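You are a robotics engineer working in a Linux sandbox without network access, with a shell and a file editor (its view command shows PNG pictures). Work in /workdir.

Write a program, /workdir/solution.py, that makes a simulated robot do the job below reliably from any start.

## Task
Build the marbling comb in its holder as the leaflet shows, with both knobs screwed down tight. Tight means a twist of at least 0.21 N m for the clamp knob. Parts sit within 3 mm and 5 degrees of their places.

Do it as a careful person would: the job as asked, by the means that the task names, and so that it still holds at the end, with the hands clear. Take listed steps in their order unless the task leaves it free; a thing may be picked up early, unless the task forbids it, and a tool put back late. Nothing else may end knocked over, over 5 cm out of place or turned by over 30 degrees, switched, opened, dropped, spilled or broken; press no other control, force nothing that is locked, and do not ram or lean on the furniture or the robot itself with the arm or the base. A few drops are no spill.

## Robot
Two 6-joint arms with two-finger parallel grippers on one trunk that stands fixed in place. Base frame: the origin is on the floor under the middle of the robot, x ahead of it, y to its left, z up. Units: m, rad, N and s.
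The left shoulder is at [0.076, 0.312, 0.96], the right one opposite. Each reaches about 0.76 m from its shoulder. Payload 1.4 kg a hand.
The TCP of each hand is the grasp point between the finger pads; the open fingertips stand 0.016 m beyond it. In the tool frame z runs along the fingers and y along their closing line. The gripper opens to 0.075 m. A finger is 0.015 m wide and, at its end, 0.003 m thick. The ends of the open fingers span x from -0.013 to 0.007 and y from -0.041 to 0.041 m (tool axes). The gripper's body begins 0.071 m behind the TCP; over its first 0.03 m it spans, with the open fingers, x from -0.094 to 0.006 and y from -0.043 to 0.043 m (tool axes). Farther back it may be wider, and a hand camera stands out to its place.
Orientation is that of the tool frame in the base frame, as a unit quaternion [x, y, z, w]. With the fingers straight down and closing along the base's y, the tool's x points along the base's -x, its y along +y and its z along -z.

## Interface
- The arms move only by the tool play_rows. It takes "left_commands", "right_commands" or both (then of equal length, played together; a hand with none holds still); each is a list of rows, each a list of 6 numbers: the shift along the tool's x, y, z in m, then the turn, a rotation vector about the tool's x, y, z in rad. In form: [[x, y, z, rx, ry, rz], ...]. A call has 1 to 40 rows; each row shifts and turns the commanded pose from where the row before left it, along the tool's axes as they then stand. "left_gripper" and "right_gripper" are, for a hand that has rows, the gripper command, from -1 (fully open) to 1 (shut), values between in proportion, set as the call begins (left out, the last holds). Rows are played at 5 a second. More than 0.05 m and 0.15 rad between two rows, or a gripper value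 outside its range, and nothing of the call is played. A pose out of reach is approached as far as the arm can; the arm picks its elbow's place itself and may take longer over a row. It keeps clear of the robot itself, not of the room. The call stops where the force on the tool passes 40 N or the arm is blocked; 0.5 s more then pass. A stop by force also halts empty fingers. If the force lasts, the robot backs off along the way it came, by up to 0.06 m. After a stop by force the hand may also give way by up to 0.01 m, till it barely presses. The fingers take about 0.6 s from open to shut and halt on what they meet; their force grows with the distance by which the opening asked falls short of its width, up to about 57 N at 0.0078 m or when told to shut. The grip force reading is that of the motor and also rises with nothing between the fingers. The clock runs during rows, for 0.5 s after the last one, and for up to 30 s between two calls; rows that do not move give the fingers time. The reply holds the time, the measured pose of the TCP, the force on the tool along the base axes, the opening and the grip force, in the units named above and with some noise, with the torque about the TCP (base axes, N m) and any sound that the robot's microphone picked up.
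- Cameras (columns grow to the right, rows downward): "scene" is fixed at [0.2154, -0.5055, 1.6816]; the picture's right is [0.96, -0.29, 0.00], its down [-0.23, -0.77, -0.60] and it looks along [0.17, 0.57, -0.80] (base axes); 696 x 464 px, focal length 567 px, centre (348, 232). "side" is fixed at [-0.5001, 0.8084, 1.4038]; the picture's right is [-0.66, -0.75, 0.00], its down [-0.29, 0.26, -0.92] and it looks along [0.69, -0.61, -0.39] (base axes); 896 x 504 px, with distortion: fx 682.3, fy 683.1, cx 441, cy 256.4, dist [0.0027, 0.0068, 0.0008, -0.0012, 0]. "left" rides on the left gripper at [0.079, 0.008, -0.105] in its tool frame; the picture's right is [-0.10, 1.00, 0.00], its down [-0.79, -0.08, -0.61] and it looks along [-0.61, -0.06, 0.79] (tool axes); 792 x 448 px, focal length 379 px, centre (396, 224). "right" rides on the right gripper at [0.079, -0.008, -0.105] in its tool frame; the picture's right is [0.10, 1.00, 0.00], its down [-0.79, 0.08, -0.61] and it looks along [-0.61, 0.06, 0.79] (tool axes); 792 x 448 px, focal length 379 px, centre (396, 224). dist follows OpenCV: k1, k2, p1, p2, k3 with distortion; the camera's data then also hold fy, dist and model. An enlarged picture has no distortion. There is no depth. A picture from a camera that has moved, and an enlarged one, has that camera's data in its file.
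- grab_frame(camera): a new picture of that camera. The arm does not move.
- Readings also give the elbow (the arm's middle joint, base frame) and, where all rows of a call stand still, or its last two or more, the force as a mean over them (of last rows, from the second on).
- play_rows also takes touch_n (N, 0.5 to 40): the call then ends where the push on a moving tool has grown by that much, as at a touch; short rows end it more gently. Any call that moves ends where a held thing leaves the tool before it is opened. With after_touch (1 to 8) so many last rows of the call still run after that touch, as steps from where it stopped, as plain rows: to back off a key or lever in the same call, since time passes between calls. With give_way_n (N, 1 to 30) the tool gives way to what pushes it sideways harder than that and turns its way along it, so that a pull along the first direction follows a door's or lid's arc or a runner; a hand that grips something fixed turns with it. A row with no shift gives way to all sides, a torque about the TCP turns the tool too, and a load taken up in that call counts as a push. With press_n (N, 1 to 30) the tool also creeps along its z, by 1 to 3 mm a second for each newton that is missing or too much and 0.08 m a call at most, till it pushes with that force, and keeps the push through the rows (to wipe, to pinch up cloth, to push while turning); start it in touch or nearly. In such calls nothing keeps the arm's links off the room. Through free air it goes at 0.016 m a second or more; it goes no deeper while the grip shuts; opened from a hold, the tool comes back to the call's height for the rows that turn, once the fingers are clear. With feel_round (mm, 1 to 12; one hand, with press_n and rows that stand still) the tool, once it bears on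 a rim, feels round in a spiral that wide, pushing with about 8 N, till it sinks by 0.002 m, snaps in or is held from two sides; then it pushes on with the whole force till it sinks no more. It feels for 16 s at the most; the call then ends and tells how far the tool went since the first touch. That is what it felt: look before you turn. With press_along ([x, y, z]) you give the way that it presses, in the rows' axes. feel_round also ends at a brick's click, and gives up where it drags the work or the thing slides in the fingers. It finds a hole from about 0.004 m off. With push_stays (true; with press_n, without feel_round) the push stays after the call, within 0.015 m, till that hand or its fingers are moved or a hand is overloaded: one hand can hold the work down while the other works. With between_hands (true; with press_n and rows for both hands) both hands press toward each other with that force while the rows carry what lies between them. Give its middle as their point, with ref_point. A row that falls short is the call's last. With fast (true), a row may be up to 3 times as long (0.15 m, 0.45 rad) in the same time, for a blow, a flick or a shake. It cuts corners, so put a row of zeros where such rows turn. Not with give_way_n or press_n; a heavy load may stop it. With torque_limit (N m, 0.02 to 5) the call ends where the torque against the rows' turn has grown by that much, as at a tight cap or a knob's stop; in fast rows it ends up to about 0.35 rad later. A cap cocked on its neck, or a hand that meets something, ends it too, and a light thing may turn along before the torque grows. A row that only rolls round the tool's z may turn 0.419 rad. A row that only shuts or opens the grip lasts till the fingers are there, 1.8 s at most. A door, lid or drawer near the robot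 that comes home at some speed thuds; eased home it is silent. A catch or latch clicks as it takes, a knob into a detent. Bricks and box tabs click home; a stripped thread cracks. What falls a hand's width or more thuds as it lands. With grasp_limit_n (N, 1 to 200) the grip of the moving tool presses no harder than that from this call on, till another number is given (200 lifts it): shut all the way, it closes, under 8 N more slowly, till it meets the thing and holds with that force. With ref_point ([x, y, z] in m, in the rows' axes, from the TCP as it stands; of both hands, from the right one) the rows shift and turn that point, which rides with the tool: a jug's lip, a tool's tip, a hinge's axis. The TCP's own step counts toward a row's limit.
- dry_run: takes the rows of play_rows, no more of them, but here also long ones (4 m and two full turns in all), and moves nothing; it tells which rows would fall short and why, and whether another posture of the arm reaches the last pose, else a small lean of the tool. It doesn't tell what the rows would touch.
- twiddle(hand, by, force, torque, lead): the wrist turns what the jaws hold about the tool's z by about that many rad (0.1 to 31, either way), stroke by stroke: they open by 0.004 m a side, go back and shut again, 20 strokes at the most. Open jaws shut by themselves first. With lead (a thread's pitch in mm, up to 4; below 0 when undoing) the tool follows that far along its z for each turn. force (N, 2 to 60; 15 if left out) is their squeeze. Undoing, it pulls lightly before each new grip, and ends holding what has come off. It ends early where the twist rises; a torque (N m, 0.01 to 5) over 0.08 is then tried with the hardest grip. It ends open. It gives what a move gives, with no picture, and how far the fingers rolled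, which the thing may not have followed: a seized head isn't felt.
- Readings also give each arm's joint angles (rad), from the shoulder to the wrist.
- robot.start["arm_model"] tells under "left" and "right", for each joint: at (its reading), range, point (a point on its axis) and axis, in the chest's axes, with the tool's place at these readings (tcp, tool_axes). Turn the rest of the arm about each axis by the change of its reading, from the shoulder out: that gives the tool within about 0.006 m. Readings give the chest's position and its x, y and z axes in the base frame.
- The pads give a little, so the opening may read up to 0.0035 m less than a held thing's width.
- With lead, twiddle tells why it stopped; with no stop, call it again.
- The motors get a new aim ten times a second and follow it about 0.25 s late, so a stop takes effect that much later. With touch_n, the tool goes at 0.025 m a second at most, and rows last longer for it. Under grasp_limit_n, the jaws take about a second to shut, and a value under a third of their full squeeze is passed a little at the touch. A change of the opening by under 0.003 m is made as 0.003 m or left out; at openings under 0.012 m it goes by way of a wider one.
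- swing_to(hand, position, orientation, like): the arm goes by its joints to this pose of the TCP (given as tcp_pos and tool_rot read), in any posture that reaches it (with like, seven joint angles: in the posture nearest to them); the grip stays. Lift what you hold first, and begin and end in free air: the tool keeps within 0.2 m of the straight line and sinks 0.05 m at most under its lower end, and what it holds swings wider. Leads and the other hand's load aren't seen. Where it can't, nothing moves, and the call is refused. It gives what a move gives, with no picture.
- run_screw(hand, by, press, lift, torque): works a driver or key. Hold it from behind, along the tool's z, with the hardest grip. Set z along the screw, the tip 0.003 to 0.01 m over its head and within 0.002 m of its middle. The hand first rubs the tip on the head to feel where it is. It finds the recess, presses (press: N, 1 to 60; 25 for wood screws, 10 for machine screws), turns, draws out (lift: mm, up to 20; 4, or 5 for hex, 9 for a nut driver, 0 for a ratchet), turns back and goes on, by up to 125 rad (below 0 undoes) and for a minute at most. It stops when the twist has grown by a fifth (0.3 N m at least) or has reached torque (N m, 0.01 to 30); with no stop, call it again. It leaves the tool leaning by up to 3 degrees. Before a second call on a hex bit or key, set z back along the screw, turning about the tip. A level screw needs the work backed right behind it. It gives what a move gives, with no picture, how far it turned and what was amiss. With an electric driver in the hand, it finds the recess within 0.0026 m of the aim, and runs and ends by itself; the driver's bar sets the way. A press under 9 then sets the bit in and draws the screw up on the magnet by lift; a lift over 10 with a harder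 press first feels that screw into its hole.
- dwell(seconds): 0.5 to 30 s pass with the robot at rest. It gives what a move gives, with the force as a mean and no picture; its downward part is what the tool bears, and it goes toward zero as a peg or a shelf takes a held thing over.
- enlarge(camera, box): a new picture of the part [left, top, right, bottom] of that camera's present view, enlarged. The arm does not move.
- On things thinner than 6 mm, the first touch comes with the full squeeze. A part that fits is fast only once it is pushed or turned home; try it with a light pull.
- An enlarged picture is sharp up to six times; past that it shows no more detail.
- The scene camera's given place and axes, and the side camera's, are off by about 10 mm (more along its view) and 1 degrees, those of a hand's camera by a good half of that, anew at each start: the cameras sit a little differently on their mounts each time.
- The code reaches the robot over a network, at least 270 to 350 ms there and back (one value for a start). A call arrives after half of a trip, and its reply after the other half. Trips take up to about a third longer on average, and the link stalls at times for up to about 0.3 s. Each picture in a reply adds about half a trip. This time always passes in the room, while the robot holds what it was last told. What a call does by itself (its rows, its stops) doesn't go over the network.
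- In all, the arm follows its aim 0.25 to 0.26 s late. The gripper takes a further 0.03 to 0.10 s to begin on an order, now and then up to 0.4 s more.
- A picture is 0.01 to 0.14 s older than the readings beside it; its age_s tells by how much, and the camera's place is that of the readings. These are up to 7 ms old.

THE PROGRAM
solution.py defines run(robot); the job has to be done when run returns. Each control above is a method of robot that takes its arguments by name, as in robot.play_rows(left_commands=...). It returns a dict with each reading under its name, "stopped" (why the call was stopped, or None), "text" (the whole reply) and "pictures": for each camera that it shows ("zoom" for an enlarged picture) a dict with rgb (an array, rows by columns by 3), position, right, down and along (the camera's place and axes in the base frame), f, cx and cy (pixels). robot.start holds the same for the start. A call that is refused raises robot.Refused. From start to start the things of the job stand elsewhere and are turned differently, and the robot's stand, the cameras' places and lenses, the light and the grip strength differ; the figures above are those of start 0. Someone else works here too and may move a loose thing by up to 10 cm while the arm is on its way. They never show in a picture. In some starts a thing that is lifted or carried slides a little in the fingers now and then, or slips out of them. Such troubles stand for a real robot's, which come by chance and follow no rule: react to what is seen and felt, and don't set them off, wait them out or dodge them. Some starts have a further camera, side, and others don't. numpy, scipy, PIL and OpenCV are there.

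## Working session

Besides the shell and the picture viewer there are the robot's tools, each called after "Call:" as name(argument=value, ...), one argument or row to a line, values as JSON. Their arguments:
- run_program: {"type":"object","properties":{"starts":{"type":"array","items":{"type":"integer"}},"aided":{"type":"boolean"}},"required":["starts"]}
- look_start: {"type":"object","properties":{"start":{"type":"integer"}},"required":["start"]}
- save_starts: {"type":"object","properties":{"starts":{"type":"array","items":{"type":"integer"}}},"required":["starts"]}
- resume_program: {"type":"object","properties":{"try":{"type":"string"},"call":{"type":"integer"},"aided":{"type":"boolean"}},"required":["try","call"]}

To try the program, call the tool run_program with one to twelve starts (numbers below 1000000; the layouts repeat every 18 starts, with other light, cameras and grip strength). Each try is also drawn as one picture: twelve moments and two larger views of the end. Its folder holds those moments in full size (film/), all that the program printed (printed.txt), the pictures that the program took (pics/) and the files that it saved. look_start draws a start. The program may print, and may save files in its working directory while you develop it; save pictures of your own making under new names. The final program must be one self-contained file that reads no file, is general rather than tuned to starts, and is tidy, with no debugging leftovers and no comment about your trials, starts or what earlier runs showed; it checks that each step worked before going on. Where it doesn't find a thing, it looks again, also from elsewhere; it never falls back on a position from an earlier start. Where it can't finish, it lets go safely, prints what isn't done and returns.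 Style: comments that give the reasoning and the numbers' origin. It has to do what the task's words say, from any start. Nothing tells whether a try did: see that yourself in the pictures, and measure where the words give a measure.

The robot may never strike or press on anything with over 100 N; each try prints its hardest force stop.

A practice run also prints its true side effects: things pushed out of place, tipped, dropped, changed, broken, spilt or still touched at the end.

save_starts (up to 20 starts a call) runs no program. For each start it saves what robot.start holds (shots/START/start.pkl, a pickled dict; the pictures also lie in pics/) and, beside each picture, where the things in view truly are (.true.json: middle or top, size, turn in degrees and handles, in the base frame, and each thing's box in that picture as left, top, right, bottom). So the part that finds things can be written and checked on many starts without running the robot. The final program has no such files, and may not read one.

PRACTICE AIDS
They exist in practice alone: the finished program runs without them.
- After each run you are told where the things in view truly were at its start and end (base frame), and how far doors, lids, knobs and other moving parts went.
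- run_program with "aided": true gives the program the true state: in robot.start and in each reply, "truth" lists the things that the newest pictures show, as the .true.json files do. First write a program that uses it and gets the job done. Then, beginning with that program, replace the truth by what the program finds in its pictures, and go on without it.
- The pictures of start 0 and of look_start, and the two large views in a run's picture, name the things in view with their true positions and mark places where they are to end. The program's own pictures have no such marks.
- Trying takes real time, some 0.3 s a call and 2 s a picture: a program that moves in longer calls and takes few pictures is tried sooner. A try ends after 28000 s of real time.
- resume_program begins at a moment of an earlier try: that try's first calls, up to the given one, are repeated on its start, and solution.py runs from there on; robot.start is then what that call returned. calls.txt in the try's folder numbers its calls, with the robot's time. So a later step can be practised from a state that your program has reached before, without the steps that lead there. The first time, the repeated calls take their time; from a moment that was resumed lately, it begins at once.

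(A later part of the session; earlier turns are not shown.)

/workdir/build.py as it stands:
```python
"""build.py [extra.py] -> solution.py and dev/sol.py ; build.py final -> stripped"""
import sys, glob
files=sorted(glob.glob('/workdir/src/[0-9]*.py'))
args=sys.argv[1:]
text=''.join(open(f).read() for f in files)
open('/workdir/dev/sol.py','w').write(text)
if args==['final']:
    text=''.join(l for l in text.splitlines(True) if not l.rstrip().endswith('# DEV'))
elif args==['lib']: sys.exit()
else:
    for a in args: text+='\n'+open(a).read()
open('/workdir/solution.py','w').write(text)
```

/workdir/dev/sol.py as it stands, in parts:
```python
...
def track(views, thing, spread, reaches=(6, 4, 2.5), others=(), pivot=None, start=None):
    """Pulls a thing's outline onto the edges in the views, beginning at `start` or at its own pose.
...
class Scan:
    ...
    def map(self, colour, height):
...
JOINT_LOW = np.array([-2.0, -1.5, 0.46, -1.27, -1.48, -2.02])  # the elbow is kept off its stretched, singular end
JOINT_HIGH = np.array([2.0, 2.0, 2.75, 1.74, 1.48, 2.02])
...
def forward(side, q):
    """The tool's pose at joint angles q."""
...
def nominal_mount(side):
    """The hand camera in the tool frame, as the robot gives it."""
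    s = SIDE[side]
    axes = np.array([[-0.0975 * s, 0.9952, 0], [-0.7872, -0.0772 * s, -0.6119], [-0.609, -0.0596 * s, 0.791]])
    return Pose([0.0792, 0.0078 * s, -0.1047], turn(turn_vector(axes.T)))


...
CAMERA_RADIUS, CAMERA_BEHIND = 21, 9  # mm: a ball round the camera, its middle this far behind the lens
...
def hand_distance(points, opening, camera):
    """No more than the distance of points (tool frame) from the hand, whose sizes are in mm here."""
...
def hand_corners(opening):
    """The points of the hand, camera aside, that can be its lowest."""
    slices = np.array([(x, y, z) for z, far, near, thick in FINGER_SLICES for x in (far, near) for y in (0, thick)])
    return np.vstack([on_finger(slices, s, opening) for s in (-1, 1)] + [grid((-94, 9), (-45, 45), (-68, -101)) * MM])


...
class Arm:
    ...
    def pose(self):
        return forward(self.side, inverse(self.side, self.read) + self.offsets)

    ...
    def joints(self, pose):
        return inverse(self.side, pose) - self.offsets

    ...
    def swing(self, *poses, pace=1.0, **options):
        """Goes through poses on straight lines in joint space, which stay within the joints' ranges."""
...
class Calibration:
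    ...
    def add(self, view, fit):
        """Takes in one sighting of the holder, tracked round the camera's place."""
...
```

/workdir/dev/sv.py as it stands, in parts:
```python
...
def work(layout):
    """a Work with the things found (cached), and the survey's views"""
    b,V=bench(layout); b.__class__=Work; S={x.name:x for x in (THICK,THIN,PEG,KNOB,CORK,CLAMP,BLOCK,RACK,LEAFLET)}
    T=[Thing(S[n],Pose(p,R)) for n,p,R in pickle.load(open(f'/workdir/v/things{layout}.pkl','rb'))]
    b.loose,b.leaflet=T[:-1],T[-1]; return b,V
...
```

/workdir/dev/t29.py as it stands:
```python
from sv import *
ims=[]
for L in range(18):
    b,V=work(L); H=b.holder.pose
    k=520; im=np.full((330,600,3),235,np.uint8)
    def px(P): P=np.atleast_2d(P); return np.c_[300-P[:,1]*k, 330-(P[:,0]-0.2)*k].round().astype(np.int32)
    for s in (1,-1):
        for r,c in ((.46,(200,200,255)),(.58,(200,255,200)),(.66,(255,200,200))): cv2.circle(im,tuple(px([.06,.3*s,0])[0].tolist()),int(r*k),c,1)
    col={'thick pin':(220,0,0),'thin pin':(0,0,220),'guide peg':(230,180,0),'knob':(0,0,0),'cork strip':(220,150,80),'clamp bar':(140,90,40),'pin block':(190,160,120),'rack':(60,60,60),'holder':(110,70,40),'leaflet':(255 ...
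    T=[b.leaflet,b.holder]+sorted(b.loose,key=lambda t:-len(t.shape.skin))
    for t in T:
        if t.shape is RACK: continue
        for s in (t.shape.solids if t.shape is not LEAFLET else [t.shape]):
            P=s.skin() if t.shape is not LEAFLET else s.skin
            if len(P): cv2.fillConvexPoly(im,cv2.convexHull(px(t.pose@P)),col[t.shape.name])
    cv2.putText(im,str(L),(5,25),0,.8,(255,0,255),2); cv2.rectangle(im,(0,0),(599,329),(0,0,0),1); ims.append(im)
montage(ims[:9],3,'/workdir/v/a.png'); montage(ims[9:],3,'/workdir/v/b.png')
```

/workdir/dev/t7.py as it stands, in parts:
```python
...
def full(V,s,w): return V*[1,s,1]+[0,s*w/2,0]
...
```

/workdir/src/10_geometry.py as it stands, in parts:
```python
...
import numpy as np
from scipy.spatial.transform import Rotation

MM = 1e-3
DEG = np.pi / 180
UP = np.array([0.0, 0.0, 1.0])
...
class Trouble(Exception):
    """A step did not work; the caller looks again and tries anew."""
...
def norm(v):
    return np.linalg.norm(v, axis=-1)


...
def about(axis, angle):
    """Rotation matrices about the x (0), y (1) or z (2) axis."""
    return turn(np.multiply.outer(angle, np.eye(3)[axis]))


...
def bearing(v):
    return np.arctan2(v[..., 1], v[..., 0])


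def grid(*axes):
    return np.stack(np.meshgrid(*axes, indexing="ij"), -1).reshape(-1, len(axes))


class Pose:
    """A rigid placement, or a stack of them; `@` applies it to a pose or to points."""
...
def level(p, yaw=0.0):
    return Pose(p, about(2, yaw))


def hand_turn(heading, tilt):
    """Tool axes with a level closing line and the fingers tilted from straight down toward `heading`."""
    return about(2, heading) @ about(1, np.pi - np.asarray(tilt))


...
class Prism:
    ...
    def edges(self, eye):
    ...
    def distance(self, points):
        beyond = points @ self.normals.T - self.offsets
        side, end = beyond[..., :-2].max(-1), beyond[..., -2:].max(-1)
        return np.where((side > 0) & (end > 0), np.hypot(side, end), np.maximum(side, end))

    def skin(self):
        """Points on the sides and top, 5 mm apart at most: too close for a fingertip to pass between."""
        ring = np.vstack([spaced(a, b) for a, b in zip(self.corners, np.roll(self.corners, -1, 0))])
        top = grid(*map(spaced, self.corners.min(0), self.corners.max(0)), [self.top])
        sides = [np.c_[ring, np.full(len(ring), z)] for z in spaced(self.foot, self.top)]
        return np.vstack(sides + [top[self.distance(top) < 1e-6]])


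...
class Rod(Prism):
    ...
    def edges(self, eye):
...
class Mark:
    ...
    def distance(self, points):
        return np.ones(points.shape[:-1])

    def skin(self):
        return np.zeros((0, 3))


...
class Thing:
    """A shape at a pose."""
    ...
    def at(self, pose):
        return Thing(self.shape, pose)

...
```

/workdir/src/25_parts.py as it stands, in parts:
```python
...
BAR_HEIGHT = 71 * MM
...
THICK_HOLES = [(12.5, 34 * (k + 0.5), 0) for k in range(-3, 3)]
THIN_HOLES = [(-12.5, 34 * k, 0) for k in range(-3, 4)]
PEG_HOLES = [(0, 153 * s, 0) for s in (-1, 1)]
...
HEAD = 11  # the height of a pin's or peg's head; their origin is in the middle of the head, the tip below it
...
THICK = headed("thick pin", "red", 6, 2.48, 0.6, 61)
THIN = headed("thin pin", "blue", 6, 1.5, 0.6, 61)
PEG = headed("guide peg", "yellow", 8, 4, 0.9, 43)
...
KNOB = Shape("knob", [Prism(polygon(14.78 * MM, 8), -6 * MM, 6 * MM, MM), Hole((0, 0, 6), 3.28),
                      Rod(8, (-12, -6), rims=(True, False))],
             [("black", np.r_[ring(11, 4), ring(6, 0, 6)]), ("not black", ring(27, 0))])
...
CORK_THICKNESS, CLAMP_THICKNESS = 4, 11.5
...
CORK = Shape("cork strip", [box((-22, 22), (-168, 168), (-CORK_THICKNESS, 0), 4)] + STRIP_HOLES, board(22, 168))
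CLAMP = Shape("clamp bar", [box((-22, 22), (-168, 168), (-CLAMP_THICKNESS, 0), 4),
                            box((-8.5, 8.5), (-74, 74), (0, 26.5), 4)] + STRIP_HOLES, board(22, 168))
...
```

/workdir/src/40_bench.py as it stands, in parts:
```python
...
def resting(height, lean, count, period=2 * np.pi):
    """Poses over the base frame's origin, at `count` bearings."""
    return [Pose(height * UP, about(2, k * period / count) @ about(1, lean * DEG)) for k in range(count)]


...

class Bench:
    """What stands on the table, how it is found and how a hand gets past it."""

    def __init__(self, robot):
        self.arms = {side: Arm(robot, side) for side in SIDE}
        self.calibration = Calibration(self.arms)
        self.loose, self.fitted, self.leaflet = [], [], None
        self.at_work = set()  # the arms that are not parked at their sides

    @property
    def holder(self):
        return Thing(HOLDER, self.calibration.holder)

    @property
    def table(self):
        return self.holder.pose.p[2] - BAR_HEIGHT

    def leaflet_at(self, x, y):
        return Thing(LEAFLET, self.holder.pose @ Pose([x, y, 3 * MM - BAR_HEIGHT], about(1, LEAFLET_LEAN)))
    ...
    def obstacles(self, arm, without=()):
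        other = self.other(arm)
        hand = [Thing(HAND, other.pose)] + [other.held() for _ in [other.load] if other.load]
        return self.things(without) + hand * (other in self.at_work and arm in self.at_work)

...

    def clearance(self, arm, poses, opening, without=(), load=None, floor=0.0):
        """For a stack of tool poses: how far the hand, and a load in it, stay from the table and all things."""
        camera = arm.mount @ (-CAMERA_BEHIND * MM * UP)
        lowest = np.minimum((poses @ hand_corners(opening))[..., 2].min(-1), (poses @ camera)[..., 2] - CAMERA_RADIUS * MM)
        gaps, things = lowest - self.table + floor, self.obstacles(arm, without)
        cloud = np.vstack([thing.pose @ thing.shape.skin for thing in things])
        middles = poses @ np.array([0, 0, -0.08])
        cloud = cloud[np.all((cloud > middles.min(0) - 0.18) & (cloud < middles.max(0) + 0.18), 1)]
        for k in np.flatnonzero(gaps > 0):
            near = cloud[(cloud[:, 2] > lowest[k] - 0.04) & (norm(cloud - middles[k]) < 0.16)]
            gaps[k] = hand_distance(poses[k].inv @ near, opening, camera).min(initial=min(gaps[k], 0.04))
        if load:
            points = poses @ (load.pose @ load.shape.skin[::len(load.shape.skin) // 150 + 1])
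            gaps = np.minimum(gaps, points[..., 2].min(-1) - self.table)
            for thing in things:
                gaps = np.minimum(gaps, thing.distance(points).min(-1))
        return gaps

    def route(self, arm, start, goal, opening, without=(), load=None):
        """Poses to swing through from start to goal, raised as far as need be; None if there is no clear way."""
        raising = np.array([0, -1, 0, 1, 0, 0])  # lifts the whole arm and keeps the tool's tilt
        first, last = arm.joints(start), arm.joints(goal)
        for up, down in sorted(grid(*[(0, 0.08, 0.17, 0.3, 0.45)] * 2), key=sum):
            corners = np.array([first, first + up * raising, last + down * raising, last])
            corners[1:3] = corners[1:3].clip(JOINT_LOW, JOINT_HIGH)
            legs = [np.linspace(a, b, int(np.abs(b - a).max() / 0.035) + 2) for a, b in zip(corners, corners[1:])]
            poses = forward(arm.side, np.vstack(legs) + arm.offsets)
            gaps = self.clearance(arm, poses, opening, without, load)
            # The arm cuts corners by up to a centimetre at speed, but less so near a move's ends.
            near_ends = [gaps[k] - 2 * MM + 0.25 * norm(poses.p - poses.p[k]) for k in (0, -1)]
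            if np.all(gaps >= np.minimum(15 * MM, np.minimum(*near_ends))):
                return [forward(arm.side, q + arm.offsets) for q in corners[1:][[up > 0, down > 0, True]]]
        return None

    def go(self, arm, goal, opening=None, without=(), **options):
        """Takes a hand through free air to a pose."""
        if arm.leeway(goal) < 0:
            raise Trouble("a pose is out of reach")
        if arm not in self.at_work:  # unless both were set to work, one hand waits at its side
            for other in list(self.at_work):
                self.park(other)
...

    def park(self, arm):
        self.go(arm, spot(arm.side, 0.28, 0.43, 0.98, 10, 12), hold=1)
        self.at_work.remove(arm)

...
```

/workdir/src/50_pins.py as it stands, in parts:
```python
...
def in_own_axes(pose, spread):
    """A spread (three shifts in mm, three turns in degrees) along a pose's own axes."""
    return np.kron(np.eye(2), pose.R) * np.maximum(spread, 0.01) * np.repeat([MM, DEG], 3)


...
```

Call:
run_program(
  starts=[1,3],
)

```text
start 1: the program ran to its end; ended at 301 s after 150 calls; force stops 0; side effects: none; picture: runs/016_start1/film.png
truly, at the start (base frame, m): thin pin middle [0.478, 0.35, 0.774], turned 85.0 degrees; thick pin middle [0.474, 0.31, 0.774], turned 85.0 degrees; thin pin middle [0.518, 0.346, 0.774], turned 85.0 degrees; guide peg middle [0.477, 0.409, 0.746], turned 66.0 degrees; thick pin middle [0.559, 0.343, 0.774], turned 85.0 degrees; thin pin middle [0.554, 0.303, 0.774], turned 85.0 degrees; thick pin middle [0.597, 0.339, 0.774], turned 85.0 degrees; thin pin middle [0.594, 0.299, 0.774], turned 85.0 degrees; thick pin middle [0.432, -0.198, 0.774], turned 79.0 degrees; thin pin middle [0.426,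 -0.236, 0.774], turned 79.0 degrees; guide peg middle [0.373, 0.009, 0.746], turned 62.0 degrees; thick pin middle [0.464, -0.246, 0.774], turned 79.0 degrees; thin pin middle [0.512, -0.213, 0.774], turned 79.0 degrees; thick pin middle [0.503, -0.254, 0.774], turned 79.0 degrees; thin pin middle [0.552, -0.222, 0.774], turned 79.0 degrees; cork strip middle [0.526, 0.084, 0.754], turned -93.0 degrees
truly, at the end (base frame, m): thin pin middle [0.478, 0.35, 0.774], turned 85.0 degrees; thick pin middle [0.474, 0.31, 0.774], turned 85.0 degrees; thin pin middle [0.518, 0.346, 0.774], turned 85.0 degrees; guide peg middle [0.477, 0.409, 0.746], turned 66.0 degrees; thick pin middle [0.559, 0.343, 0.774], turned 85.0 degrees; thin pin middle [0.554, 0.303, 0.774], turned 85.0 degrees; thick pin middle [0.597, 0.339, 0.774], turned 85.0 degrees; thin pin middle [0.594, 0.299, 0.774], turned 85.0 degrees; thick pin middle [0.432, -0.198, 0.774], turned 79.0 degrees; thin pin middle [0.426, -0.236, 0.774], turned 79.0 degrees; guide peg middle [0.373, 0.009, 0.746], turned 62.0 degrees; thick pin middle [0.464, -0.246, 0.774], turned 79.0 degrees; thin pin middle [0.512, -0.213, 0.774], turned 79.0 degrees; thick pin middle [0.503, -0.254, 0.774], turned 79.0 degrees; thin pin middle [0.552, -0.222, 0.774], turned 79.0 degrees; cork strip middle [0.526, 0.084, 0.754], turned -93.0 degrees

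start 3: the program ran to its end; ended at 292 s after 150 calls; force stops 0; side effects: none; picture: runs/016_start3/film.png
truly, at the start (base frame, m): thin pin middle [0.406, 0.364, 0.774], turned 91.0 degrees; thick pin middle [0.406, 0.324, 0.774], turned 91.0 degrees; thin pin middle [0.446, 0.365, 0.774], turned 91.0 degrees; guide peg middle [0.56, 0.07, 0.746], turned -96.0 degrees; thick pin middle [0.487, 0.366, 0.774], turned 91.0 degrees; thin pin middle [0.486, 0.325, 0.774], turned 91.0 degrees; thick pin middle [0.526, 0.366, 0.774], turned 91.0 degrees; thin pin middle [0.526, 0.326, 0.774], turned 91.0 degrees; thick pin middle [0.437, -0.203, 0.774], turned 93.0 degrees; thin pin middle [0.44, -0.242, 0.774], turned 93.0 degrees; guide peg middle [0.446, -0.292, 0.746], turned -109.0 degrees; thick pin middle [0.48, -0.242, 0.774], turned 93.0 degrees; thin pin middle [0.518, -0.198, 0.774], turned 93.0 degrees; thick pin middle [0.52, -0.24, 0.774], turned 93.0 degrees; thin pin middle [0.558, -0.196, 0.774], turned 93.0 degrees; cork strip middle [0.483, 0.071, 0.754], turned -87.0 degrees
truly, at the end (base frame, m): thin pin middle [0.406, 0.364, 0.774], turned 91.0 degrees; thick pin middle [0.406, 0.324, 0.774], turned 91.0 degrees; thin pin middle [0.446, 0.365, 0.774], turned 91.0 degrees; guide peg middle [0.56, 0.07, 0.746], turned -96.0 degrees; thick pin middle [0.487, 0.366, 0.774], turned 91.0 degrees; thin pin middle [0.486, 0.325, 0.774], turned 91.0 degrees; thick pin middle [0.526, 0.366, 0.774], turned 91.0 degrees; thin pin middle [0.526, 0.326, 0.774], turned 91.0 degrees; thick pin middle [0.437, -0.203, 0.774], turned 93.0 degrees; thin pin middle [0.44, -0.242, 0.774], turned 93.0 degrees; guide peg middle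 [0.446, -0.292, 0.746], turned -109.0 degrees; thick pin middle [0.48, -0.242, 0.774], turned 93.0 degrees; thin pin middle [0.518, -0.198, 0.774], turned 93.0 degrees; thick pin middle [0.52, -0.24, 0.774], turned 93.0 degrees; thin pin middle [0.558, -0.196, 0.774], turned 93.0 degrees; cork strip middle [0.483, 0.071, 0.754], turned -87.0 degrees
```

```bash
cd /workdir && grep -h RES runs/016_start*/log.txt
```

```text
RES 45 updown8 mean [-0.43  0.14 -0.4   0.01  0.23  0.06] sd [0.41 0.38 0.44 0.04 0.1  0.08]
RES 45 updown15 mean [-0.8   0.74 -0.1  -0.04  0.35  0.08] sd [0.8  0.54 0.47 0.05 0.01 0.12]
RES 45 side mean [-0.32  0.25  0.41  0.02  0.15  0.05] sd [0.64 0.26 0.77 0.06 0.18 0.07]
RES 45 slowside mean [ 0.6   0.05  0.99  0.    0.09 -0.01] sd [0.41 0.64 0.83 0.06 0.17 0.07]
RES descent [[0.8, 0.0, 0.5, 0.5, 1.6, 0.3, 1.4, 0.6], [-1.7, -1.7, -1.5, -1.4, -1.5, -0.7, -0.9, -1.7], [1.3, -0.5, -1.4, -1.7, -0.1, -3.3, -1.4, -3.8]]
RES descent [[2.0, 1.5, 0.3, 1.0, 0.4, 0.1, 0.3, 0.7], [-1.3, -1.2, -1.7, -1.4, -0.9, -1.7, -1.0, -1.9], [-0.8, -4.5, -5.5, -3.1, -5.7, -4.7, -4.3, -4.4]]
RES 65 updown8 mean [ 0.07 -1.64 -4.64 -0.06  0.27  0.05] sd [0.5  0.6  1.1  0.06 0.09 0.1 ]
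RES 65 updown15 mean [ 1.02 -1.22 -4.09 -0.06  0.18  0.04] sd [0.59 0.78 1.21 0.05 0.14 0.05]
RES 65 side mean [ 0.95 -1.4  -4.97 -0.08  0.24  0.03] sd [0.32 0.38 0.96 0.07 0.1  0.07]
RES 65 slowside mean [ 2.07 -1.56 -4.47 -0.02  0.11  0.03] sd [0.61 0.52 1.2  0.07 0.16 0.06]
RES descent [[1.7, 1.0, 0.1, 0.1, -0.1, 0.4, 0.2, 0.5], [-2.2, -1.7, -2.1, -3.0, -2.2, -1.0, -2.6, -1.7], [-4.1, -5.3, -7.3, -6.4, -6.4, -5.8, -6.7, -5.5]]
RES descent [[-0.8, -0.1, -1.1, -0.6, -0.9, -1.5, -1.6, -1.3], [-2.7, -3.2, -3.1, -2.4, -2.0, -2.3, -2.2, -2.1], [-8.8, -7.2, -10.1, -7.4, -7.2, -9.0, -8.3, -8.3]]
RES 45 updown8 mean [-0.4  -0.19  0.27 -0.    0.35  0.12] sd [0.36 0.6  0.93 0.05 0.02 0.14]
RES 45 updown15 mean [-0.66 -0.22  0.14 -0.01  0.38  0.08] sd [0.38 0.45 1.26 0.04 0.08 0.08]
RES 45 side mean [-0.8   0.01  1.53  0.11  0.17  0.  ] sd [0.47 0.28 0.99 0.07 0.18 0.07]
RES 45 slowside mean [ 0.35 -0.19  1.2   0.11  0.18  0.  ] sd [0.55 0.91 1.11 0.09 0.18 0.06]
RES descent [[0.4, 1.3, 1.1, 0.7, 0.7, 0.6, 0.8, 0.9], [-0.8, -0.9, -1.2, -1.2, -0.8, -1.1, -1.5, -1.8], [1.0, 0.4, 0.2, -0.9, -0.4, -1.9, -2.1, -0.8]]
RES descent [[-0.2, 0.0, 0.2, 1.0, 1.0, 0.5, 1.1, 1.4], [-0.5, -1.5, -1.7, -1.7, -1.2, -1.7, -1.5, -0.8], [-4.3, -3.2, -3.1, -3.9, -3.9, -5.1, -4.3, -4.1]]
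RES 65 updown8 mean [ 0.37 -1.72 -4.03 -0.24  0.39  0.2 ] sd [0.29 0.29 1.14 0.03 0.08 0.04]
RES 65 updown15 mean [ 0.45 -1.49 -3.34 -0.18  0.24  0.05] sd [0.48 0.19 1.05 0.04 0.12 0.07]
RES 65 side mean [ 1.72 -1.01 -3.14 -0.12  0.11  0.07] sd [0.44 0.47 1.27 0.06 0.13 0.06]
RES 65 slowside mean [ 1.28 -1.62 -4.04 -0.14  0.14  0.03] sd [0.65 0.56 1.33 0.06 0.15 0.09]
RES descent [[0.9, -0.5, 0.0, 0.4, -0.1, 0.2, -1.0, -0.2], [-2.0, -3.2, -1.6, -1.6, -1.7, -2.9, -2.9, -2.4], [-3.7, -6.8, -3.4, -4.7, -4.9, -5.3, -7.6, -5.5]]
RES descent [[-0.7, -0.6, -0.9, -0.9, -1.3, -1.9, -1.6, -2.0], [-2.2, -1.8, -3.6, -3.6, -3.9, -2.8, -2.5, -3.1], [-5.2, -7.2, -7.5, -7.7, -8.1, -8.3, -8.7, -9.0]]
```

```bash
cd /workdir
python - <<'EOF'
p='/workdir/src/40_bench.py'; s=open(p).read()
old=s[s.index("    def clearance(self"):s.index("    def park(self")]
new='''    def clearance(self, arm, poses, opening, without=(), load=None, floor=0.0):
        """For a stack of tool poses: how far the hand, and a load in it, stay from the table and all things."""
        camera = arm.mount @ (-CAMERA_BEHIND * MM * UP)
        fingers = (poses @ hand_corners(opening))[..., 2].min(-1) + 3 * MM  # their tips may all but touch the table
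        lowest = np.minimum(fingers, (poses @ camera)[..., 2] - CAMERA_RADIUS * MM)
        gaps, things = lowest - self.table + floor, self.obstacles(arm, without)
        cloud = np.vstack([thing.pose @ thing.shape.skin for thing in things])
        middles = poses @ np.array([0, 0, -0.08])
        cloud = cloud[np.all((cloud > middles.min(0) - 0.18) & (cloud < middles.max(0) + 0.18), 1)]
        tree = cKDTree(cloud)
        for k in np.flatnonzero(gaps > 0):
            near = cloud[tree.query_ball_point(middles[k], 0.15)]
            near = near[near[:, 2] > lowest[k] - 0.04]
            gaps[k] = hand_distance(poses[k].inv @ near, opening, camera).min(initial=min(gaps[k], 0.04))
        if load:
            points = poses @ (load.pose @ load.shape.skin[::len(load.shape.skin) // 250 + 1])
            gaps = np.minimum(gaps, points[..., 2].min(-1) - self.table)
            for thing in things:
                gaps = np.minimum(gaps, thing.distance(points).min(-1))
        return gaps

    def route(self, arm, start, goal, opening, without=(), load=None):
        """Poses to swing through from start to goal, raised as far as need be, and the pace that is safe."""
        raising = np.array([0, -1, 0, 1, 0, 0])  # lifts the whole arm and keeps the tool's tilt
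        first, last, best = arm.joints(start), arm.joints(goal), None
        for up, down in sorted(grid(*[(0, 0.08, 0.17, 0.3, 0.45)] * 2), key=sum):
            corners = np.array([first, first + up * raising, last + down * raising, last])
            corners[1:3] = corners[1:3].clip(JOINT_LOW, JOINT_HIGH)
            legs = [np.linspace(a, b, int(np.abs(b - a).max() / 0.03) + 2) for a, b in zip(corners, corners[1:])]
            poses = forward(arm.side, np.vstack(legs) + arm.offsets)
            gaps = self.clearance(arm, poses, opening, without, load)
            way = [forward(arm.side, q + arm.offsets) for q in corners[1:][[up > 0, down > 0, True]]]

            def spare(wanted, widening):
                near_ends = [gaps[k] - 2 * MM + widening * norm(poses.p - poses.p[k]) for k in (0, -1)]
                return np.min(gaps - np.minimum(wanted, np.minimum(*near_ends)))

            # The arm cuts corners by up to a centimetre at speed, but less so near a move's ends.
            if spare(15 * MM, 0.25) >= 0:
                return way, 1.0
            if best is None or spare(7 * MM, 0.05) > best[0]:
                best = spare(7 * MM, 0.05), way
        if best[0] < -2 * MM:
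            raise Trouble(f"there is no clear way for the {arm.side} hand")
        return best[1], 0.35

    def go(self, arm, goal, opening=None, without=(), pace=1.0, **options):
        """Takes a hand through free air to a pose."""
        if arm.leeway(goal) < 0:
            raise Trouble("a pose is out of reach")
        if arm not in self.at_work:  # unless both were set to work, one hand waits at its side
            for other in list(self.at_work):
                self.park(other)
            self.at_work.add(arm)
        way, safe = self.route(arm, arm.pose, goal, max(arm.opening, opening or 0), without, arm.load)
        stopped = arm.swing(*way, pace=min(pace, safe), opening=opening, **options)
        if stopped:
            raise Trouble(f"the {arm.side} hand stopped on its way: {stopped}")

'''
s=s.replace(old,new); open(p,'w').write(s)
p='/workdir/src/10_geometry.py'; s=open(p).read()
s=s.replace("from scipy.spatial.transform import Rotation","from scipy.optimize import linear_sum_assignment\nfrom scipy.spatial import cKDTree\nfrom scipy.spatial.transform import Rotation")
s=s.replace('''    @property
    def inv(self):''','''    def flat(self):
        return Pose(self.p.reshape(-1, 3), self.R.reshape(-1, 3, 3))

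    @property
    def inv(self):''')
open(p,'w').write(s)
EOF
mv src/50_pins.py dev/old_pins.py
cat > src/50_handling.py <<'EOF'


# ---------------------------------------------------------------- taking and setting down
# A grip is a part's pose in the tool frame. The camera rides under a hand that reaches out, so few
# grips suit both the place where a part lies and the one where it belongs: the planner tries them all,
# and has the part set down and taken anew if none does.

Grips = collections.namedtuple("Grips", "poses width firm fit")  # firm, fit: worth for carrying and for fitting, 0 to 1
Plan = collections.namedtuple("Plan", "score arm grip tool stop")  # stop: the tool's pose for setting down, if need be


def pinches(width, depths, steepest):
    """Grips across a round part, its origin at given depths along the fingers, at all tilts from its axis."""
    tilt, depth = grid(np.r_[np.arange(-177.5, 25, 7.5), np.arange(25, 75, 2.5), np.arange(75, 180, 7.5)], depths).T
    poses = Pose(np.outer(depth * MM, UP), np.swapaxes(hand_turn(0, tilt * DEG), -1, -2))
    firm = 1 - 0.03 * (depth - depths[0])
    fit = np.where((tilt >= steepest) & (tilt < 75), firm - 0.6 * ((tilt - 45) * DEG) ** 2, -1)  # at 45 degrees the camera sees most
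    return Grips(poses, np.full(len(tilt), width * MM), firm, fit)


def edge_grips(thickness, offsets):
    """Grips across a strip. Over the holder the fingers must lean toward the robot, pads on opposite edges."""
    along, heading, tilt, lean = grid(offsets, (-90, 90), np.arange(0, 51, 10), np.arange(0, 36, 5)).T
    R = np.swapaxes(about(1, -lean * DEG) @ hand_turn(heading * DEG, tilt * DEG), -1, -2)
    sine, cosine = np.sin(lean * DEG), np.cos(lean * DEG)
    depth = 10.5 - np.abs(22 * sine - thickness / 2 * cosine) / np.cos(tilt * DEG)  # the deeper edge is 5 mm from the tips
    middle = np.c_[0 * along, along, np.full(len(along), -thickness / 2)]
    poses = Pose((np.outer(depth, UP) - (R @ middle[..., None])[..., 0]) * MM, R)
    firm = 1 - 0.3 * (lean / 30) ** 2 - 0.2 * (along / offsets[-1]) ** 2 - 0.15 * (tilt / 50) ** 2
    return Grips(poses, (44 * cosine + thickness * sine) * MM, firm, firm)


GRIPS = {THICK: pinches(12, (7, 10.5, 14), 25), THIN: pinches(12, (7, 10.5, 14), 25), PEG: pinches(16, (7, 10, 12.5), 25),
         KNOB: pinches(29.6, (7, 11), 25), CORK: edge_grips(CORK_THICKNESS, np.arange(-80, 81, 20)),
         CLAMP: edge_grips(CLAMP_THICKNESS, np.arange(-45, 46, 15))}
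SQUEEZE = {THICK: 20, THIN: 20, PEG: 25, KNOB: 25, CORK: 20, CLAMP: 45}  # N
PLAY = 10 * MM  # the fingers open this much wider than a part
HEADINGS = np.arange(0, 360, 10) * DEG


def standing(thing):
    return thing.pose.R[2, 2] > 0.9


def stances(thing):
    """Poses that the closing fingers make a part take, with their closing line level, and how little each turns it."""
    p, axis = thing.pose.p, thing.pose.R[:, 2]
    if thing.shape in (CORK, CLAMP):
        return thing.pose[None], np.ones(1)
    if standing(thing) and thing.shape is not KNOB:
        return level(p, HEADINGS), np.ones(len(HEADINGS))
    if standing(thing):
        flat, skew = grid(np.arange(8) * np.pi / 4, np.array([-12, 0, 12]) * DEG).T
        return level(p, thing.pose.yaw + flat + skew), 1 - 3 * skew ** 2
    spin, skew = grid((0, np.pi), np.arange(-24, 25, 8) * DEG).T
    return Pose(p, about(2, bearing(axis) + skew) @ about(1, np.arccos(axis[2])) @ about(2, spin)), 1 - 2.5 * skew ** 2


def in_own_axes(pose, spread):
    """A spread (three shifts in mm, three turns in degrees) along a pose's own axes."""
    return np.kron(np.eye(2), pose.R) * np.maximum(spread, 0.01) * np.repeat([MM, DEG], 3)


class Handler(Bench):
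    """Takes parts up and sets them down."""

    def reach(self, arm, poses, lift):
        """How well an arm reaches tool poses, and `lift` above them: up to 1, or below 0 if it does not."""
        leeway = np.minimum(arm.leeway(poses), arm.leeway(poses + lift * UP))
        return np.minimum(leeway / 0.25, 1) - 0.08 * arm.joints(poses)[..., 4] ** 2 * (leeway > 0.06)

    def room(self, arm, poses, opening, lift, without=()):
        """How much room a hand has to come down to tool poses from `lift` above: up to 1, or below 0 if none."""
        score = np.ones(len(poses.p))
        for height in (0, lift / 3, lift):
            good = score > 0
            if good.any():
                gaps = self.clearance(arm, poses[good] + height * UP, opening, without)
                score[good] = np.minimum(score[good], (gaps - MM) / (3.5 * MM))
        return score

    def rate(self, arm, grips, poses, worth, opening, lift, without=()):
        """For each grip on a part that may be at any of the poses: the best score, at most `worth`, and tool pose."""
        tools = poses[None] @ grips.inv[:, None]
        bound, rows = np.minimum(self.reach(arm, tools, lift), worth), np.arange(len(grips.p))
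        score, choice = np.full(len(rows), -1.0), np.zeros(len(rows), int)
        for column in np.argsort(-bound).T:  # room is slow to reckon, so only where it can matter
            due = np.flatnonzero(bound[rows, column] > np.maximum(score + 0.03, 0))
            if len(due):
                found = np.minimum(bound[due, column[due]], self.room(arm, tools[due, column[due]], opening, lift, without))
                better = due[found > score[due]]
                score[better], choice[better] = found[found > score[due]], column[better]
        return score, tools[rows, choice]

    def stops(self, thing):
        """Resting poses on free table, where a part can be set down to be taken anew."""
        # The table reaches 0.288 m in front of the pin bar and 0.52 m to each side of its middle.
        spots = self.holder.pose @ grid(np.arange(-0.24, 0.01, 0.015), np.arange(-0.45, 0.46, 0.015), [0.008 - BAR_HEIGHT])
        free = np.min([other.distance(spots) for other in self.things([thing])], 0).clip(0, 0.07)
        free -= 0.02 * np.min([norm(spots - arm.base) for arm in self.arms.values()], 0)
        chosen = []
        while len(chosen) < 14 and free.max() > 0.015:
            chosen.append(spots[free.argmax()] * [1, 1, 0] + self.table * UP)
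            free[norm(spots - spots[free.argmax()]) < 0.07] = 0
        rests = [stances(thing.at(rest)) for rest in LYING[thing.shape]]
        rests = [poses[k] for poses, worth in rests for k in np.flatnonzero(worth == 1)]
        poses = Pose([rest.p for rest in rests] + np.array(chosen)[:, None], [rest.R for rest in rests]).flat()
        points = poses @ thing.shape.skin[::10]
        return poses[np.min([other.distance(points).min(-1) for other in self.things([thing])], 0) > 0.012]

    def plan(self, thing, goals, lift, stops=3):
        """How to take a part so that, with as few stops as can be, a hand brings it to one of the goal poses."""
        grips, arms = GRIPS[thing.shape], list(self.arms.values())
        opening, (poses, worth) = grips.width.max() + PLAY, stances(thing)
        onward = np.array([self.rate(arm, grips.poses, goals, grips.fit[:, None], opening - 2 * MM, lift, [thing])[0] for arm in arms])
        best, via, table = None, None, None
        for count in range(stops + 1):
            takes = [self.rate(arm, grips.poses, poses, np.minimum(worth, np.minimum(grips.firm, value)[:, None]), opening, 0.04, [thing])
                     for arm, value in zip(arms, onward)]
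            scores = np.array([score for score, _ in takes])
            a, g = np.unravel_index(scores.argmax(), scores.shape)
            if scores[a, g] > (best.score + 0.2 if best else 0):
                best = Plan(scores[a, g], arms[a], grips.poses[g], takes[a][1][g], via and via[a][g])
            if count == stops or best and best.score > 0.3:
                return best
            if table is None:
                tools = self.stops(thing)[None] @ grips.poses.inv[:, None]
                table = np.minimum([self.reach(arm, tools, 0.04) for arm in arms], grips.firm[:, None])
                for arm, score in zip(arms, table):
                    score[score > 0.2] = np.minimum(score[score > 0.2], self.room(arm, tools[score > 0.2], opening, 0, [thing]))
                table[table <= 0.2] = -1
            there = np.minimum(table, onward[..., None]).max((0, 1))  # the worth of having the part at each stop
            there -= 0.15 * norm((tools[0] @ grips.poses[0]).p - thing.pose.p)
            onward = np.minimum(table, there).max(-1)
            via = [tools[np.arange(len(choice)), choice] for choice in (np.minimum(table, there) + 0.1 * table).argmax(-1)]
EOF
python - <<'EOF'
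p='/workdir/src/40_bench.py'; s=open(p).read()
s=s.replace('''

class Bench:''','''LYING = {THICK: resting(5.9 * MM, 84.5, 12), THIN: resting(5.9 * MM, 84.5, 12), PEG: resting(7.5 * MM, 82, 12),
         KNOB: resting(12 * MM, 0, 2, np.pi / 4)}


class Bench:''',1)
open(p,'w').write(s)
p='/workdir/dev/sv.py'; s=open(p).read(); s=s.replace("b.__class__=Work;","b.__class__=globals().get('Builder',Handler);"); open(p,'w').write(s)
EOF
python build.py lib; cd dev; cat > t32.py <<'EOF'
from sv import *
import sys,time
def seat(hole,h=0): return np.array(hole)*MM+(HEAD/2*MM+h)*UP
def tt(T):
    z=T.R[:,2]; x=-T.R[:,0]; h=bearing(np.cross(T.R[:,1],UP)); return f'h{h/DEG:.0f} t{np.arctan2(z@[np.cos(h),np.sin(h),0],-z[2])/DEG:.0f}'
def desc(p): return 'NONE' if p is None else f'{p.arm.side[0]} {p.score:.2f} {tt(p.tool)} d{p.grip.p[2]/MM:.0f}'+('' if p.stop is None else f' via {p.stop.p[:2].round(2)} {tt(p.stop)}')
if __name__=='__main__':
  for L in map(int,sys.argv[1:]):
    b,V=work(L); t0=time.time(); H=b.holder.pose; out=f'{L}'
    b.loose=[t for t in b.loose if t.shape not in (THICK,THIN)]
    for shape,holes in ((THICK,THICK_HOLES),(THIN,THIN_HOLES)): b.fitted+=[Thing(shape,H@Pose(seat(h))) for h in holes]
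    for peg,hole in zip(sorted([t for t in b.loose if t.shape is PEG],key=lambda t:t.pose.p[1]),PEG_HOLES):
        out+=' | P '+desc(b.plan(peg,level(H@seat(hole,.011),HEADINGS),.03)); b.loose.remove(peg); b.fitted.append(peg.at(H@Pose(seat(hole))))
    out+=f' {time.time()-t0:.0f}s\n   '
    for shape,z in ((CORK,15),(CLAMP,26.5)):
        s=[t for t in b.loose if t.shape is shape][0]; p=b.plan(s,(H+(z+10)*MM*UP)[None],.025,0); b.loose.remove(s); b.fitted.append(s.at(H+z*MM*UP))
        out+=f' | {shape.name[:4]} '+('NONE' if p is None else f'{p.arm.side[0]} {p.score:.2f} y{p.grip.inv.p[1]/MM:.0f} lean{np.arcsin(abs(p.grip.R[1,2]))/DEG:.0f} tilt{np.arcsin(p.grip.R[2,1])/DEG:.0f}')
    for k,y in zip(sorted([t for t in b.loose if t.shape is KNOB],key=lambda t:t.pose.p[1]),(-128,128)):
        out+=' | K '+desc(b.plan(k,level(H@(np.array([0,y,38.7+8])*MM),HEADINGS),.02)); b.loose.remove(k)
    print(out,f'{time.time()-t0:.0f}s',flush=True)
EOF
export OMP_NUM_THREADS=1; python t32.py 0 1 2 > o1.txt 2>&1 & python t32.py 3 4 5 > o2.txt 2>&1; wait; cat o1.txt o2.txt
```

```text
0 | P r 0.83 h-115 t-36 d12 | P NONE 6s
    | cork NONE | clam l 0.73 y21 lean10 tilt-50 | K r 0.88 h1 t45 d11 | K l 0.90 h45 t47 d7 7s
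1 | P r 0.71 h-46 t-9 d10 | P l 0.49 h-41 t-12 d12 1s
    | cork NONE | clam l 0.11 y53 lean15 tilt-50 | K r 0.91 h-31 t48 d7 | K NONE 3s
2 | P NONE | P l 0.79 h1 t37 d12 via [0.33 0.13] h30 t38 7s
    | cork r 0.42 y-80 lean5 tilt-0 | clam r 0.78 y-19 lean5 tilt40 | K r 0.87 h8 t38 d11 | K r 1.00 h64 t45 d7 9s
3 | P NONE | P NONE 6s
    | cork NONE | clam l 0.41 y52 lean15 tilt-40 | K r 0.92 h-20 t45 d7 | K NONE 9s
4 | P r 0.84 h17 t-20 d10 | P l 0.78 h-74 t-20 d12 1s
    | cork NONE | clam r 0.78 y-19 lean5 tilt40 | K r 0.91 h45 t48 d7 | K l 0.88 h-10 t45 d11 2s
5 | P r 0.22 h-120 t-35 d12 | P r 0.18 h161 t-30 d12 7s
    | cork r 0.05 y-81 lean10 tilt10 | clam r 0.73 y-21 lean10 tilt50 | K r 0.88 h19 t45 d11 | K l 0.88 h-28 t45 d11 9s
```

```bash
cd /workdir/dev; cat > t33.py <<'EOF'
from t32 import *
for L in map(int,sys.argv[1:]):
    b,V=work(L); H=b.holder.pose
    b.loose=[t for t in b.loose if t.shape not in (THICK,THIN,PEG)]
    s=[t for t in b.loose if t.shape is CORK][0]; G=GRIPS[CORK]; par=grid(np.arange(-80,81,20),(-90,90),np.arange(0,51,10),np.arange(0,36,5))
    c=[t for t in b.loose if t.shape is CLAMP][0]
    print(L,'H',H.p[:2].round(2),'cork',s.pose.p.round(3),round(s.pose.yaw/DEG),'clamp',c.pose.p.round(3),round(c.pose.yaw/DEG))
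    for arm in b.arms.values():
        T=(H+.025*UP)@G.poses.inv; r1=b.reach(arm,T,.025); T0=s.pose@G.poses.inv; r0=b.reach(arm,T0,.04); ok=(r1>.2)&(r0>.2)
        if not ok.any(): print('  ',arm.side,'no reach'); continue
        gp=b.clearance(arm,T0[ok],.0545,[s]); gp2=b.clearance(arm,T0[ok],.0545,[s,c]); g1=b.clearance(arm,T[ok],.0525,[s]); P=par[ok]
        print('  ',arm.side,'min lean',P[:,3].min(),'at',P[P[:,3].argmin()],'best gaps',gp.max().round(4),P[gp.argmax()],'w/o clamp',gp2.max().round(4),P[gp2.argmax()],'place',g1.max().round(4))
EOF
python t33.py 0 1 3 4 10 12
```

```text
0 H [0.57 0.01] cork [ 0.455 -0.026  0.754] -12 clamp [ 0.379 -0.011  0.763] -12
   left min lean 5 at [  0 -90  50   5] best gaps 0.0007 [  0 -90  50   5] w/o clamp 0.0007 [  0 -90  50   5] place 0.0109
   right min lean 0 at [-80  90  40   0] best gaps 0.0008 [-80  90  30   5] w/o clamp 0.0008 [-80  90  30   5] place 0.0109
1 H [0.63 0.07] cork [0.526 0.074 0.754] -4 clamp [0.45  0.079 0.762] -4
   left min lean 15 at [ 40 -90  50  15] best gaps -0.0023 [ 40 -90  50  15] w/o clamp -0.0023 [ 40 -90  50  15] place 0.0051
   right min lean 20 at [-80  90  50  20] best gaps -0.0047 [-80  90  50  20] w/o clamp -0.0047 [-80  90  50  20] place 0.0021
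3 H [0.61 0.03] cork [0.472 0.073 0.755] 3 clamp [0.396 0.07  0.762] 3
   left min lean 15 at [-20 -90  50  15] best gaps -0.002 [ 80 -90  30  15] w/o clamp -0.002 [ 80 -90  30  15] place 0.0051
   right min lean 15 at [-80  90  50  15] best gaps -0.0039 [-60  90  50  15] w/o clamp -0.0039 [-60  90  50  15] place 0.0049
4 H [ 0.56 -0.07] cork [ 0.472 -0.041  0.755] -1 clamp [0.423 0.004 0.763] -3
   left min lean 5 at [ 40 -90  50   5] best gaps -0.0022 [ 60 -90  30  15] w/o clamp 0.0012 [ 40 -90  50   5] place 0.0109
   right min lean 0 at [-80  90  40   0] best gaps 0.0007 [-80  90  40   0] w/o clamp 0.0019 [-80 -90   0   5] place 0.0156
10 H [ 0.67 -0.08] cork [ 0.577 -0.042  0.754] -1 clamp [ 0.464 -0.079  0.76 ] 10
   left no reach
   right min lean 30 at [-80 -90   0  30] best gaps -0.0102 [-80 -90   0  30] w/o clamp -0.0102 [-80 -90   0  30] place 0.0003
12 H [ 0.67 -0.1 ] cork [ 0.553 -0.137  0.756] -6 clamp [ 0.485 -0.129  0.762] -6
   left no reach
   right min lean 25 at [-80  90  30  25] best gaps -0.0076 [-80  90  30  25] w/o clamp -0.0076 [-80  90  30  25] place 0.0003
```

```bash
cd /workdir && python - <<'EOF'
p='/workdir/src/50_handling.py'; s=open(p).read()
old=s[s.index("def edge_grips"):s.index("SQUEEZE =")]
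new='''def edge_grips(shape, section, offsets):
    """Grips across a strip, from the corners of its section (x, z) and places along it, in mm.

    Over the holder the fingers must lean away from the robot. The pads then bear on opposite corners,
    which holds while the line between these is well within the pads' angle of friction.
    """
    found = []
    for along, heading, tilt, lean in grid(offsets, (-90, 90), np.arange(-30, 41, 10), np.arange(0, 46, 5)) * [1, DEG, DEG, DEG]:
        R = about(1, -lean) @ hand_turn(heading, tilt)
        across, down = section @ [np.cos(lean), np.sin(lean)], section @ [np.sin(lean), -np.cos(lean)]
        near, far = across < across.min() + 0.5, across > across.max() - 0.5
        slant = np.arctan2(abs(down[far].mean() - down[near].mean()), np.ptp(across))
        middle, deepest = (across.max() + across.min()) / 2, down[near | far].max() + 3.5  # the tips reach that far past it
        corner = np.array([np.clip(tilt / (20 * DEG), -1, 1) * 6, 0, 15.3 if tilt >= 0 else 14.2])
        tips = about(1, -lean) @ [middle, along, -deepest]
        pose = Pose((tips - R @ corner) * MM, R).inv
        worth = 1 - 1.5 * slant ** 2 - 0.2 * (along / offsets[-1]) ** 2 - 0.3 * tilt ** 2
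        camera = nominal_mount("left") @ (-CAMERA_BEHIND * MM * UP) * [1, 0, 1]
        if slant < 28 * DEG and hand_distance(pose @ shape.skin[::3], (np.ptp(across) + 20) * MM, camera).min() > 8 * MM:
            found.append((pose.p, pose.R, np.ptp(across) * MM, worth))
    p, R, width, worth = map(np.array, zip(*found))
    return Grips(Pose(p, R), width, worth, worth)


GRIPS = {THICK: pinches(12, (7, 10.5, 14), 25), THIN: pinches(12, (7, 10.5, 14), 25), PEG: pinches(16, (7, 10, 12.5), 25),
         KNOB: pinches(29.6, (7, 11), 25),
         CORK: edge_grips(CORK, grid((-22, 22), (-CORK_THICKNESS, 0)), np.arange(-120, 121, 40)),
         CLAMP: edge_grips(CLAMP, np.r_[grid((-22, 22), (-CLAMP_THICKNESS, 0)), grid((-8.5, 8.5), [26.5])], np.arange(-40, 41, 20))}
'''
s=s.replace(old,new)
open(p,'w').write(s)
EOF
python build.py lib; cd dev; python - <<'EOF'
import pickle
m=pickle.load(open('/workdir/shots/0/start.pkl','rb'))['arm_model']['left']
print([j['range'] for j in m['joints']] if 'joints' in m else m)
EOF
cat > t33.py <<'EOF'
from t32 import *
def par(g): T=g.inv; return f'y{T.p[1]/MM:.0f} lean{np.arcsin(abs(g.R[1,2]))/DEG:.0f} tilt{np.arcsin(T.R[1,2])/DEG:.0f}{"c" if T.R[2,0]>.01 else ""}'
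if __name__=='__main__':
  for L in map(int,sys.argv[1:]):
    b,V=work(L); H=b.holder.pose
    b.loose=[t for t in b.loose if t.shape not in (THICK,THIN,PEG)]
    for shape,holes in ((THICK,THICK_HOLES),(THIN,THIN_HOLES),(PEG,PEG_HOLES)): b.fitted+=[Thing(shape,H@Pose(seat(h))) for h in holes]
    out=f'{L} x{H.p[0]:.2f}'
    for shape,th in ((CORK,4),(CLAMP,11.5)):
        s=[t for t in b.loose if t.shape is shape][0]; G=GRIPS[shape]; goal=H+(38.7-6+th)*MM*UP
        f=track(V,s,[2*MM,2*MM,8*MM,.3*DEG,.3*DEG,DEG],(8,6,4,3,2),[b.holder],s.pose.p); f2=track(V,s.at(s.pose+-.012*UP),[2*MM,2*MM,3*MM,.3*DEG,.3*DEG,DEG],(6,4,3,2),[b.holder],s.pose.p); f=max(f,f2,key=lambda f:f.share)
        s.pose=f.pose; p=b.plan(s,goal[None],.012,0)
        out+=f' | {shape.name[:4]} z{(f.pose.p[2]-b.table)/MM-th:.0f} '+('NONE' if p is None else f'{p.arm.side[0]} {p.score:.2f} {par(p.grip)}')
        if p is None or p.score<.3:
            for arm in b.arms.values():
                sc=b.rate(arm,G.poses,goal[None],G.fit[:,None],G.width.max()+.008,.012,[s])[0]; out+=f' [{arm.side[0]} {sc.max():.2f} {par(G.poses[sc.argmax()])}]'
        b.loose.remove(s); b.fitted.append(s.at(H+(11+th)*MM*UP))
    print(out,flush=True)
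EOF
export OMP_NUM_THREADS=1; python t33.py 0 1 2 3 4 5 6 7 8 > o1.txt 2>&1 & python t33.py 9 10 11 12 13 14 15 16 17 > o2.txt 2>&1; wait; cat o1.txt o2.txt
```

```text
{'at': [-0.66357, 0.07749, 0.0, 1.60029, 1.45735, 1.57952, -0.66061], 'range': [[-2.58309, 3.01942], [-1.53589, 2.05949], [0.0, 0.0], [0.03491, 3.05433], [-1.53589, 1.53589], [0.03491, 3.10669], [-2.05949, 2.05949]], 'point': [[0.06, 0.3, -0.0409], [0.0758, 0.3123, 0.0], [0.0758, 0.3123, 0.0], [0.0919, 0.3249, 0.2632], [0.2888, 0.4789, 0.2967], [0.3203, 0.5035, 0.2229], [0.2891, 0.4796, 0.1874]], 'axis': [[0.0, 0.0, -1.0], [-0.616, 0.7878, 0.0], [0.0, 0.0, 0.0], [-0.616, 0.7878, 0.0], [-0.616, 0.7878, 0.0], [0.7877, 0.616, 0.0064], [0.0003, -0.0107, 0.9999]], 'slides': [False, False, False, False, False, False, False], 'tcp': [0.2451, 0.4808, 0.0564], 'tool_axes': [[-1.0, -0.0031, 0.0003], [-0.0031, 0.9999, 0.0107], [-0.0003, 0.0107, -0.9999]]}
0 x0.57 | cork z9 l 0.57 y120 lean10 tilt0 | clam z10 l 0.97 y0 lean45 tilt-0
1 x0.63 | cork z12 NONE [l 0.80 y80 lean20 tilt-10c] [r 0.59 y-85 lean25 tilt40] | clam z12 l 0.98 y0 lean45 tilt-0
2 x0.57 | cork z10 r 0.79 y-120 lean10 tilt-0 | clam z-1 NONE [l 0.95 y-0 lean45 tilt-20] [r 0.98 y-0 lean45 tilt0]
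3 x0.61 | cork z10 l 0.23 y125 lean15 tilt-40 [l 0.84 y39 lean20 tilt-20c] [r 0.66 y-85 lean20 tilt40] | clam z10 l 0.97 y-0 lean45 tilt-10
4 x0.56 | cork z11 r 0.30 y-125 lean5 tilt40 | clam z11 l 0.97 y-0 lean45 tilt-10
5 x0.56 | cork z9 r 0.62 y-122 lean0 tilt30c | clam z0 NONE [l 0.98 y0 lean45 tilt-0] [r 0.98 y-0 lean45 tilt0]
6 x0.62 | cork z-1 NONE [l 0.73 y79 lean20 tilt-20c] [r 0.77 y-79 lean20 tilt20c] | clam z11 r 0.97 y0 lean45 tilt10
7 x0.57 | cork z11 l 0.79 y120 lean10 tilt0 | clam z12 l 0.97 y-0 lean45 tilt-10
8 x0.58 | cork z11 l 0.70 y120 lean10 tilt0 | clam z11 l 0.98 y0 lean45 tilt-0
9 x0.64 | cork z11 NONE [l 0.76 y40 lean25 tilt-20] [r 0.59 y-85 lean25 tilt40] | clam z12 l 0.97 y0 lean45 tilt-0
10 x0.67 | cork z12 NONE [l -1.00 y-122 lean0 tilt30c] [r 0.55 y-82 lean30 tilt30] | clam z10 r 0.97 y0 lean45 tilt10
11 x0.58 | cork z10 r 0.61 y-42 lean10 tilt30 | clam z-3 NONE [l 0.97 y-0 lean45 tilt-10] [r 0.98 y-0 lean45 tilt0]
12 x0.67 | cork z13 NONE [l -1.00 y-122 lean0 tilt30c] [r 0.55 y-82 lean30 tilt30] | clam z11 r 0.97 y0 lean45 tilt10
13 x0.63 | cork z11 r 0.06 y-125 lean15 tilt40 [l 0.65 y82 lean25 tilt-30c] [r 0.84 y-39 lean20 tilt20c] | clam z11 r 0.97 y-0 lean45 tilt0
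14 x0.62 | cork z10 l 0.01 y125 lean15 tilt-40 [l 0.71 y82 lean20 tilt-30c] [r 0.79 y-80 lean20 tilt10c] | clam z11 r 0.98 y-0 lean45 tilt0
15 x0.62 | cork z11 r 0.33 y-125 lean15 tilt40 | clam z11 l 0.97 y-0 lean45 tilt-10
16 x0.62 | cork z11 r 0.28 y-125 lean15 tilt40 [l 0.72 y80 lean25 tilt-10c] [r 0.77 y-79 lean20 tilt20c] | clam z12 l 0.98 y0 lean45 tilt-0
17 x0.62 | cork z11 r 0.32 y-125 lean15 tilt40 | clam z12 l 0.97 y-0 lean45 tilt-10
```

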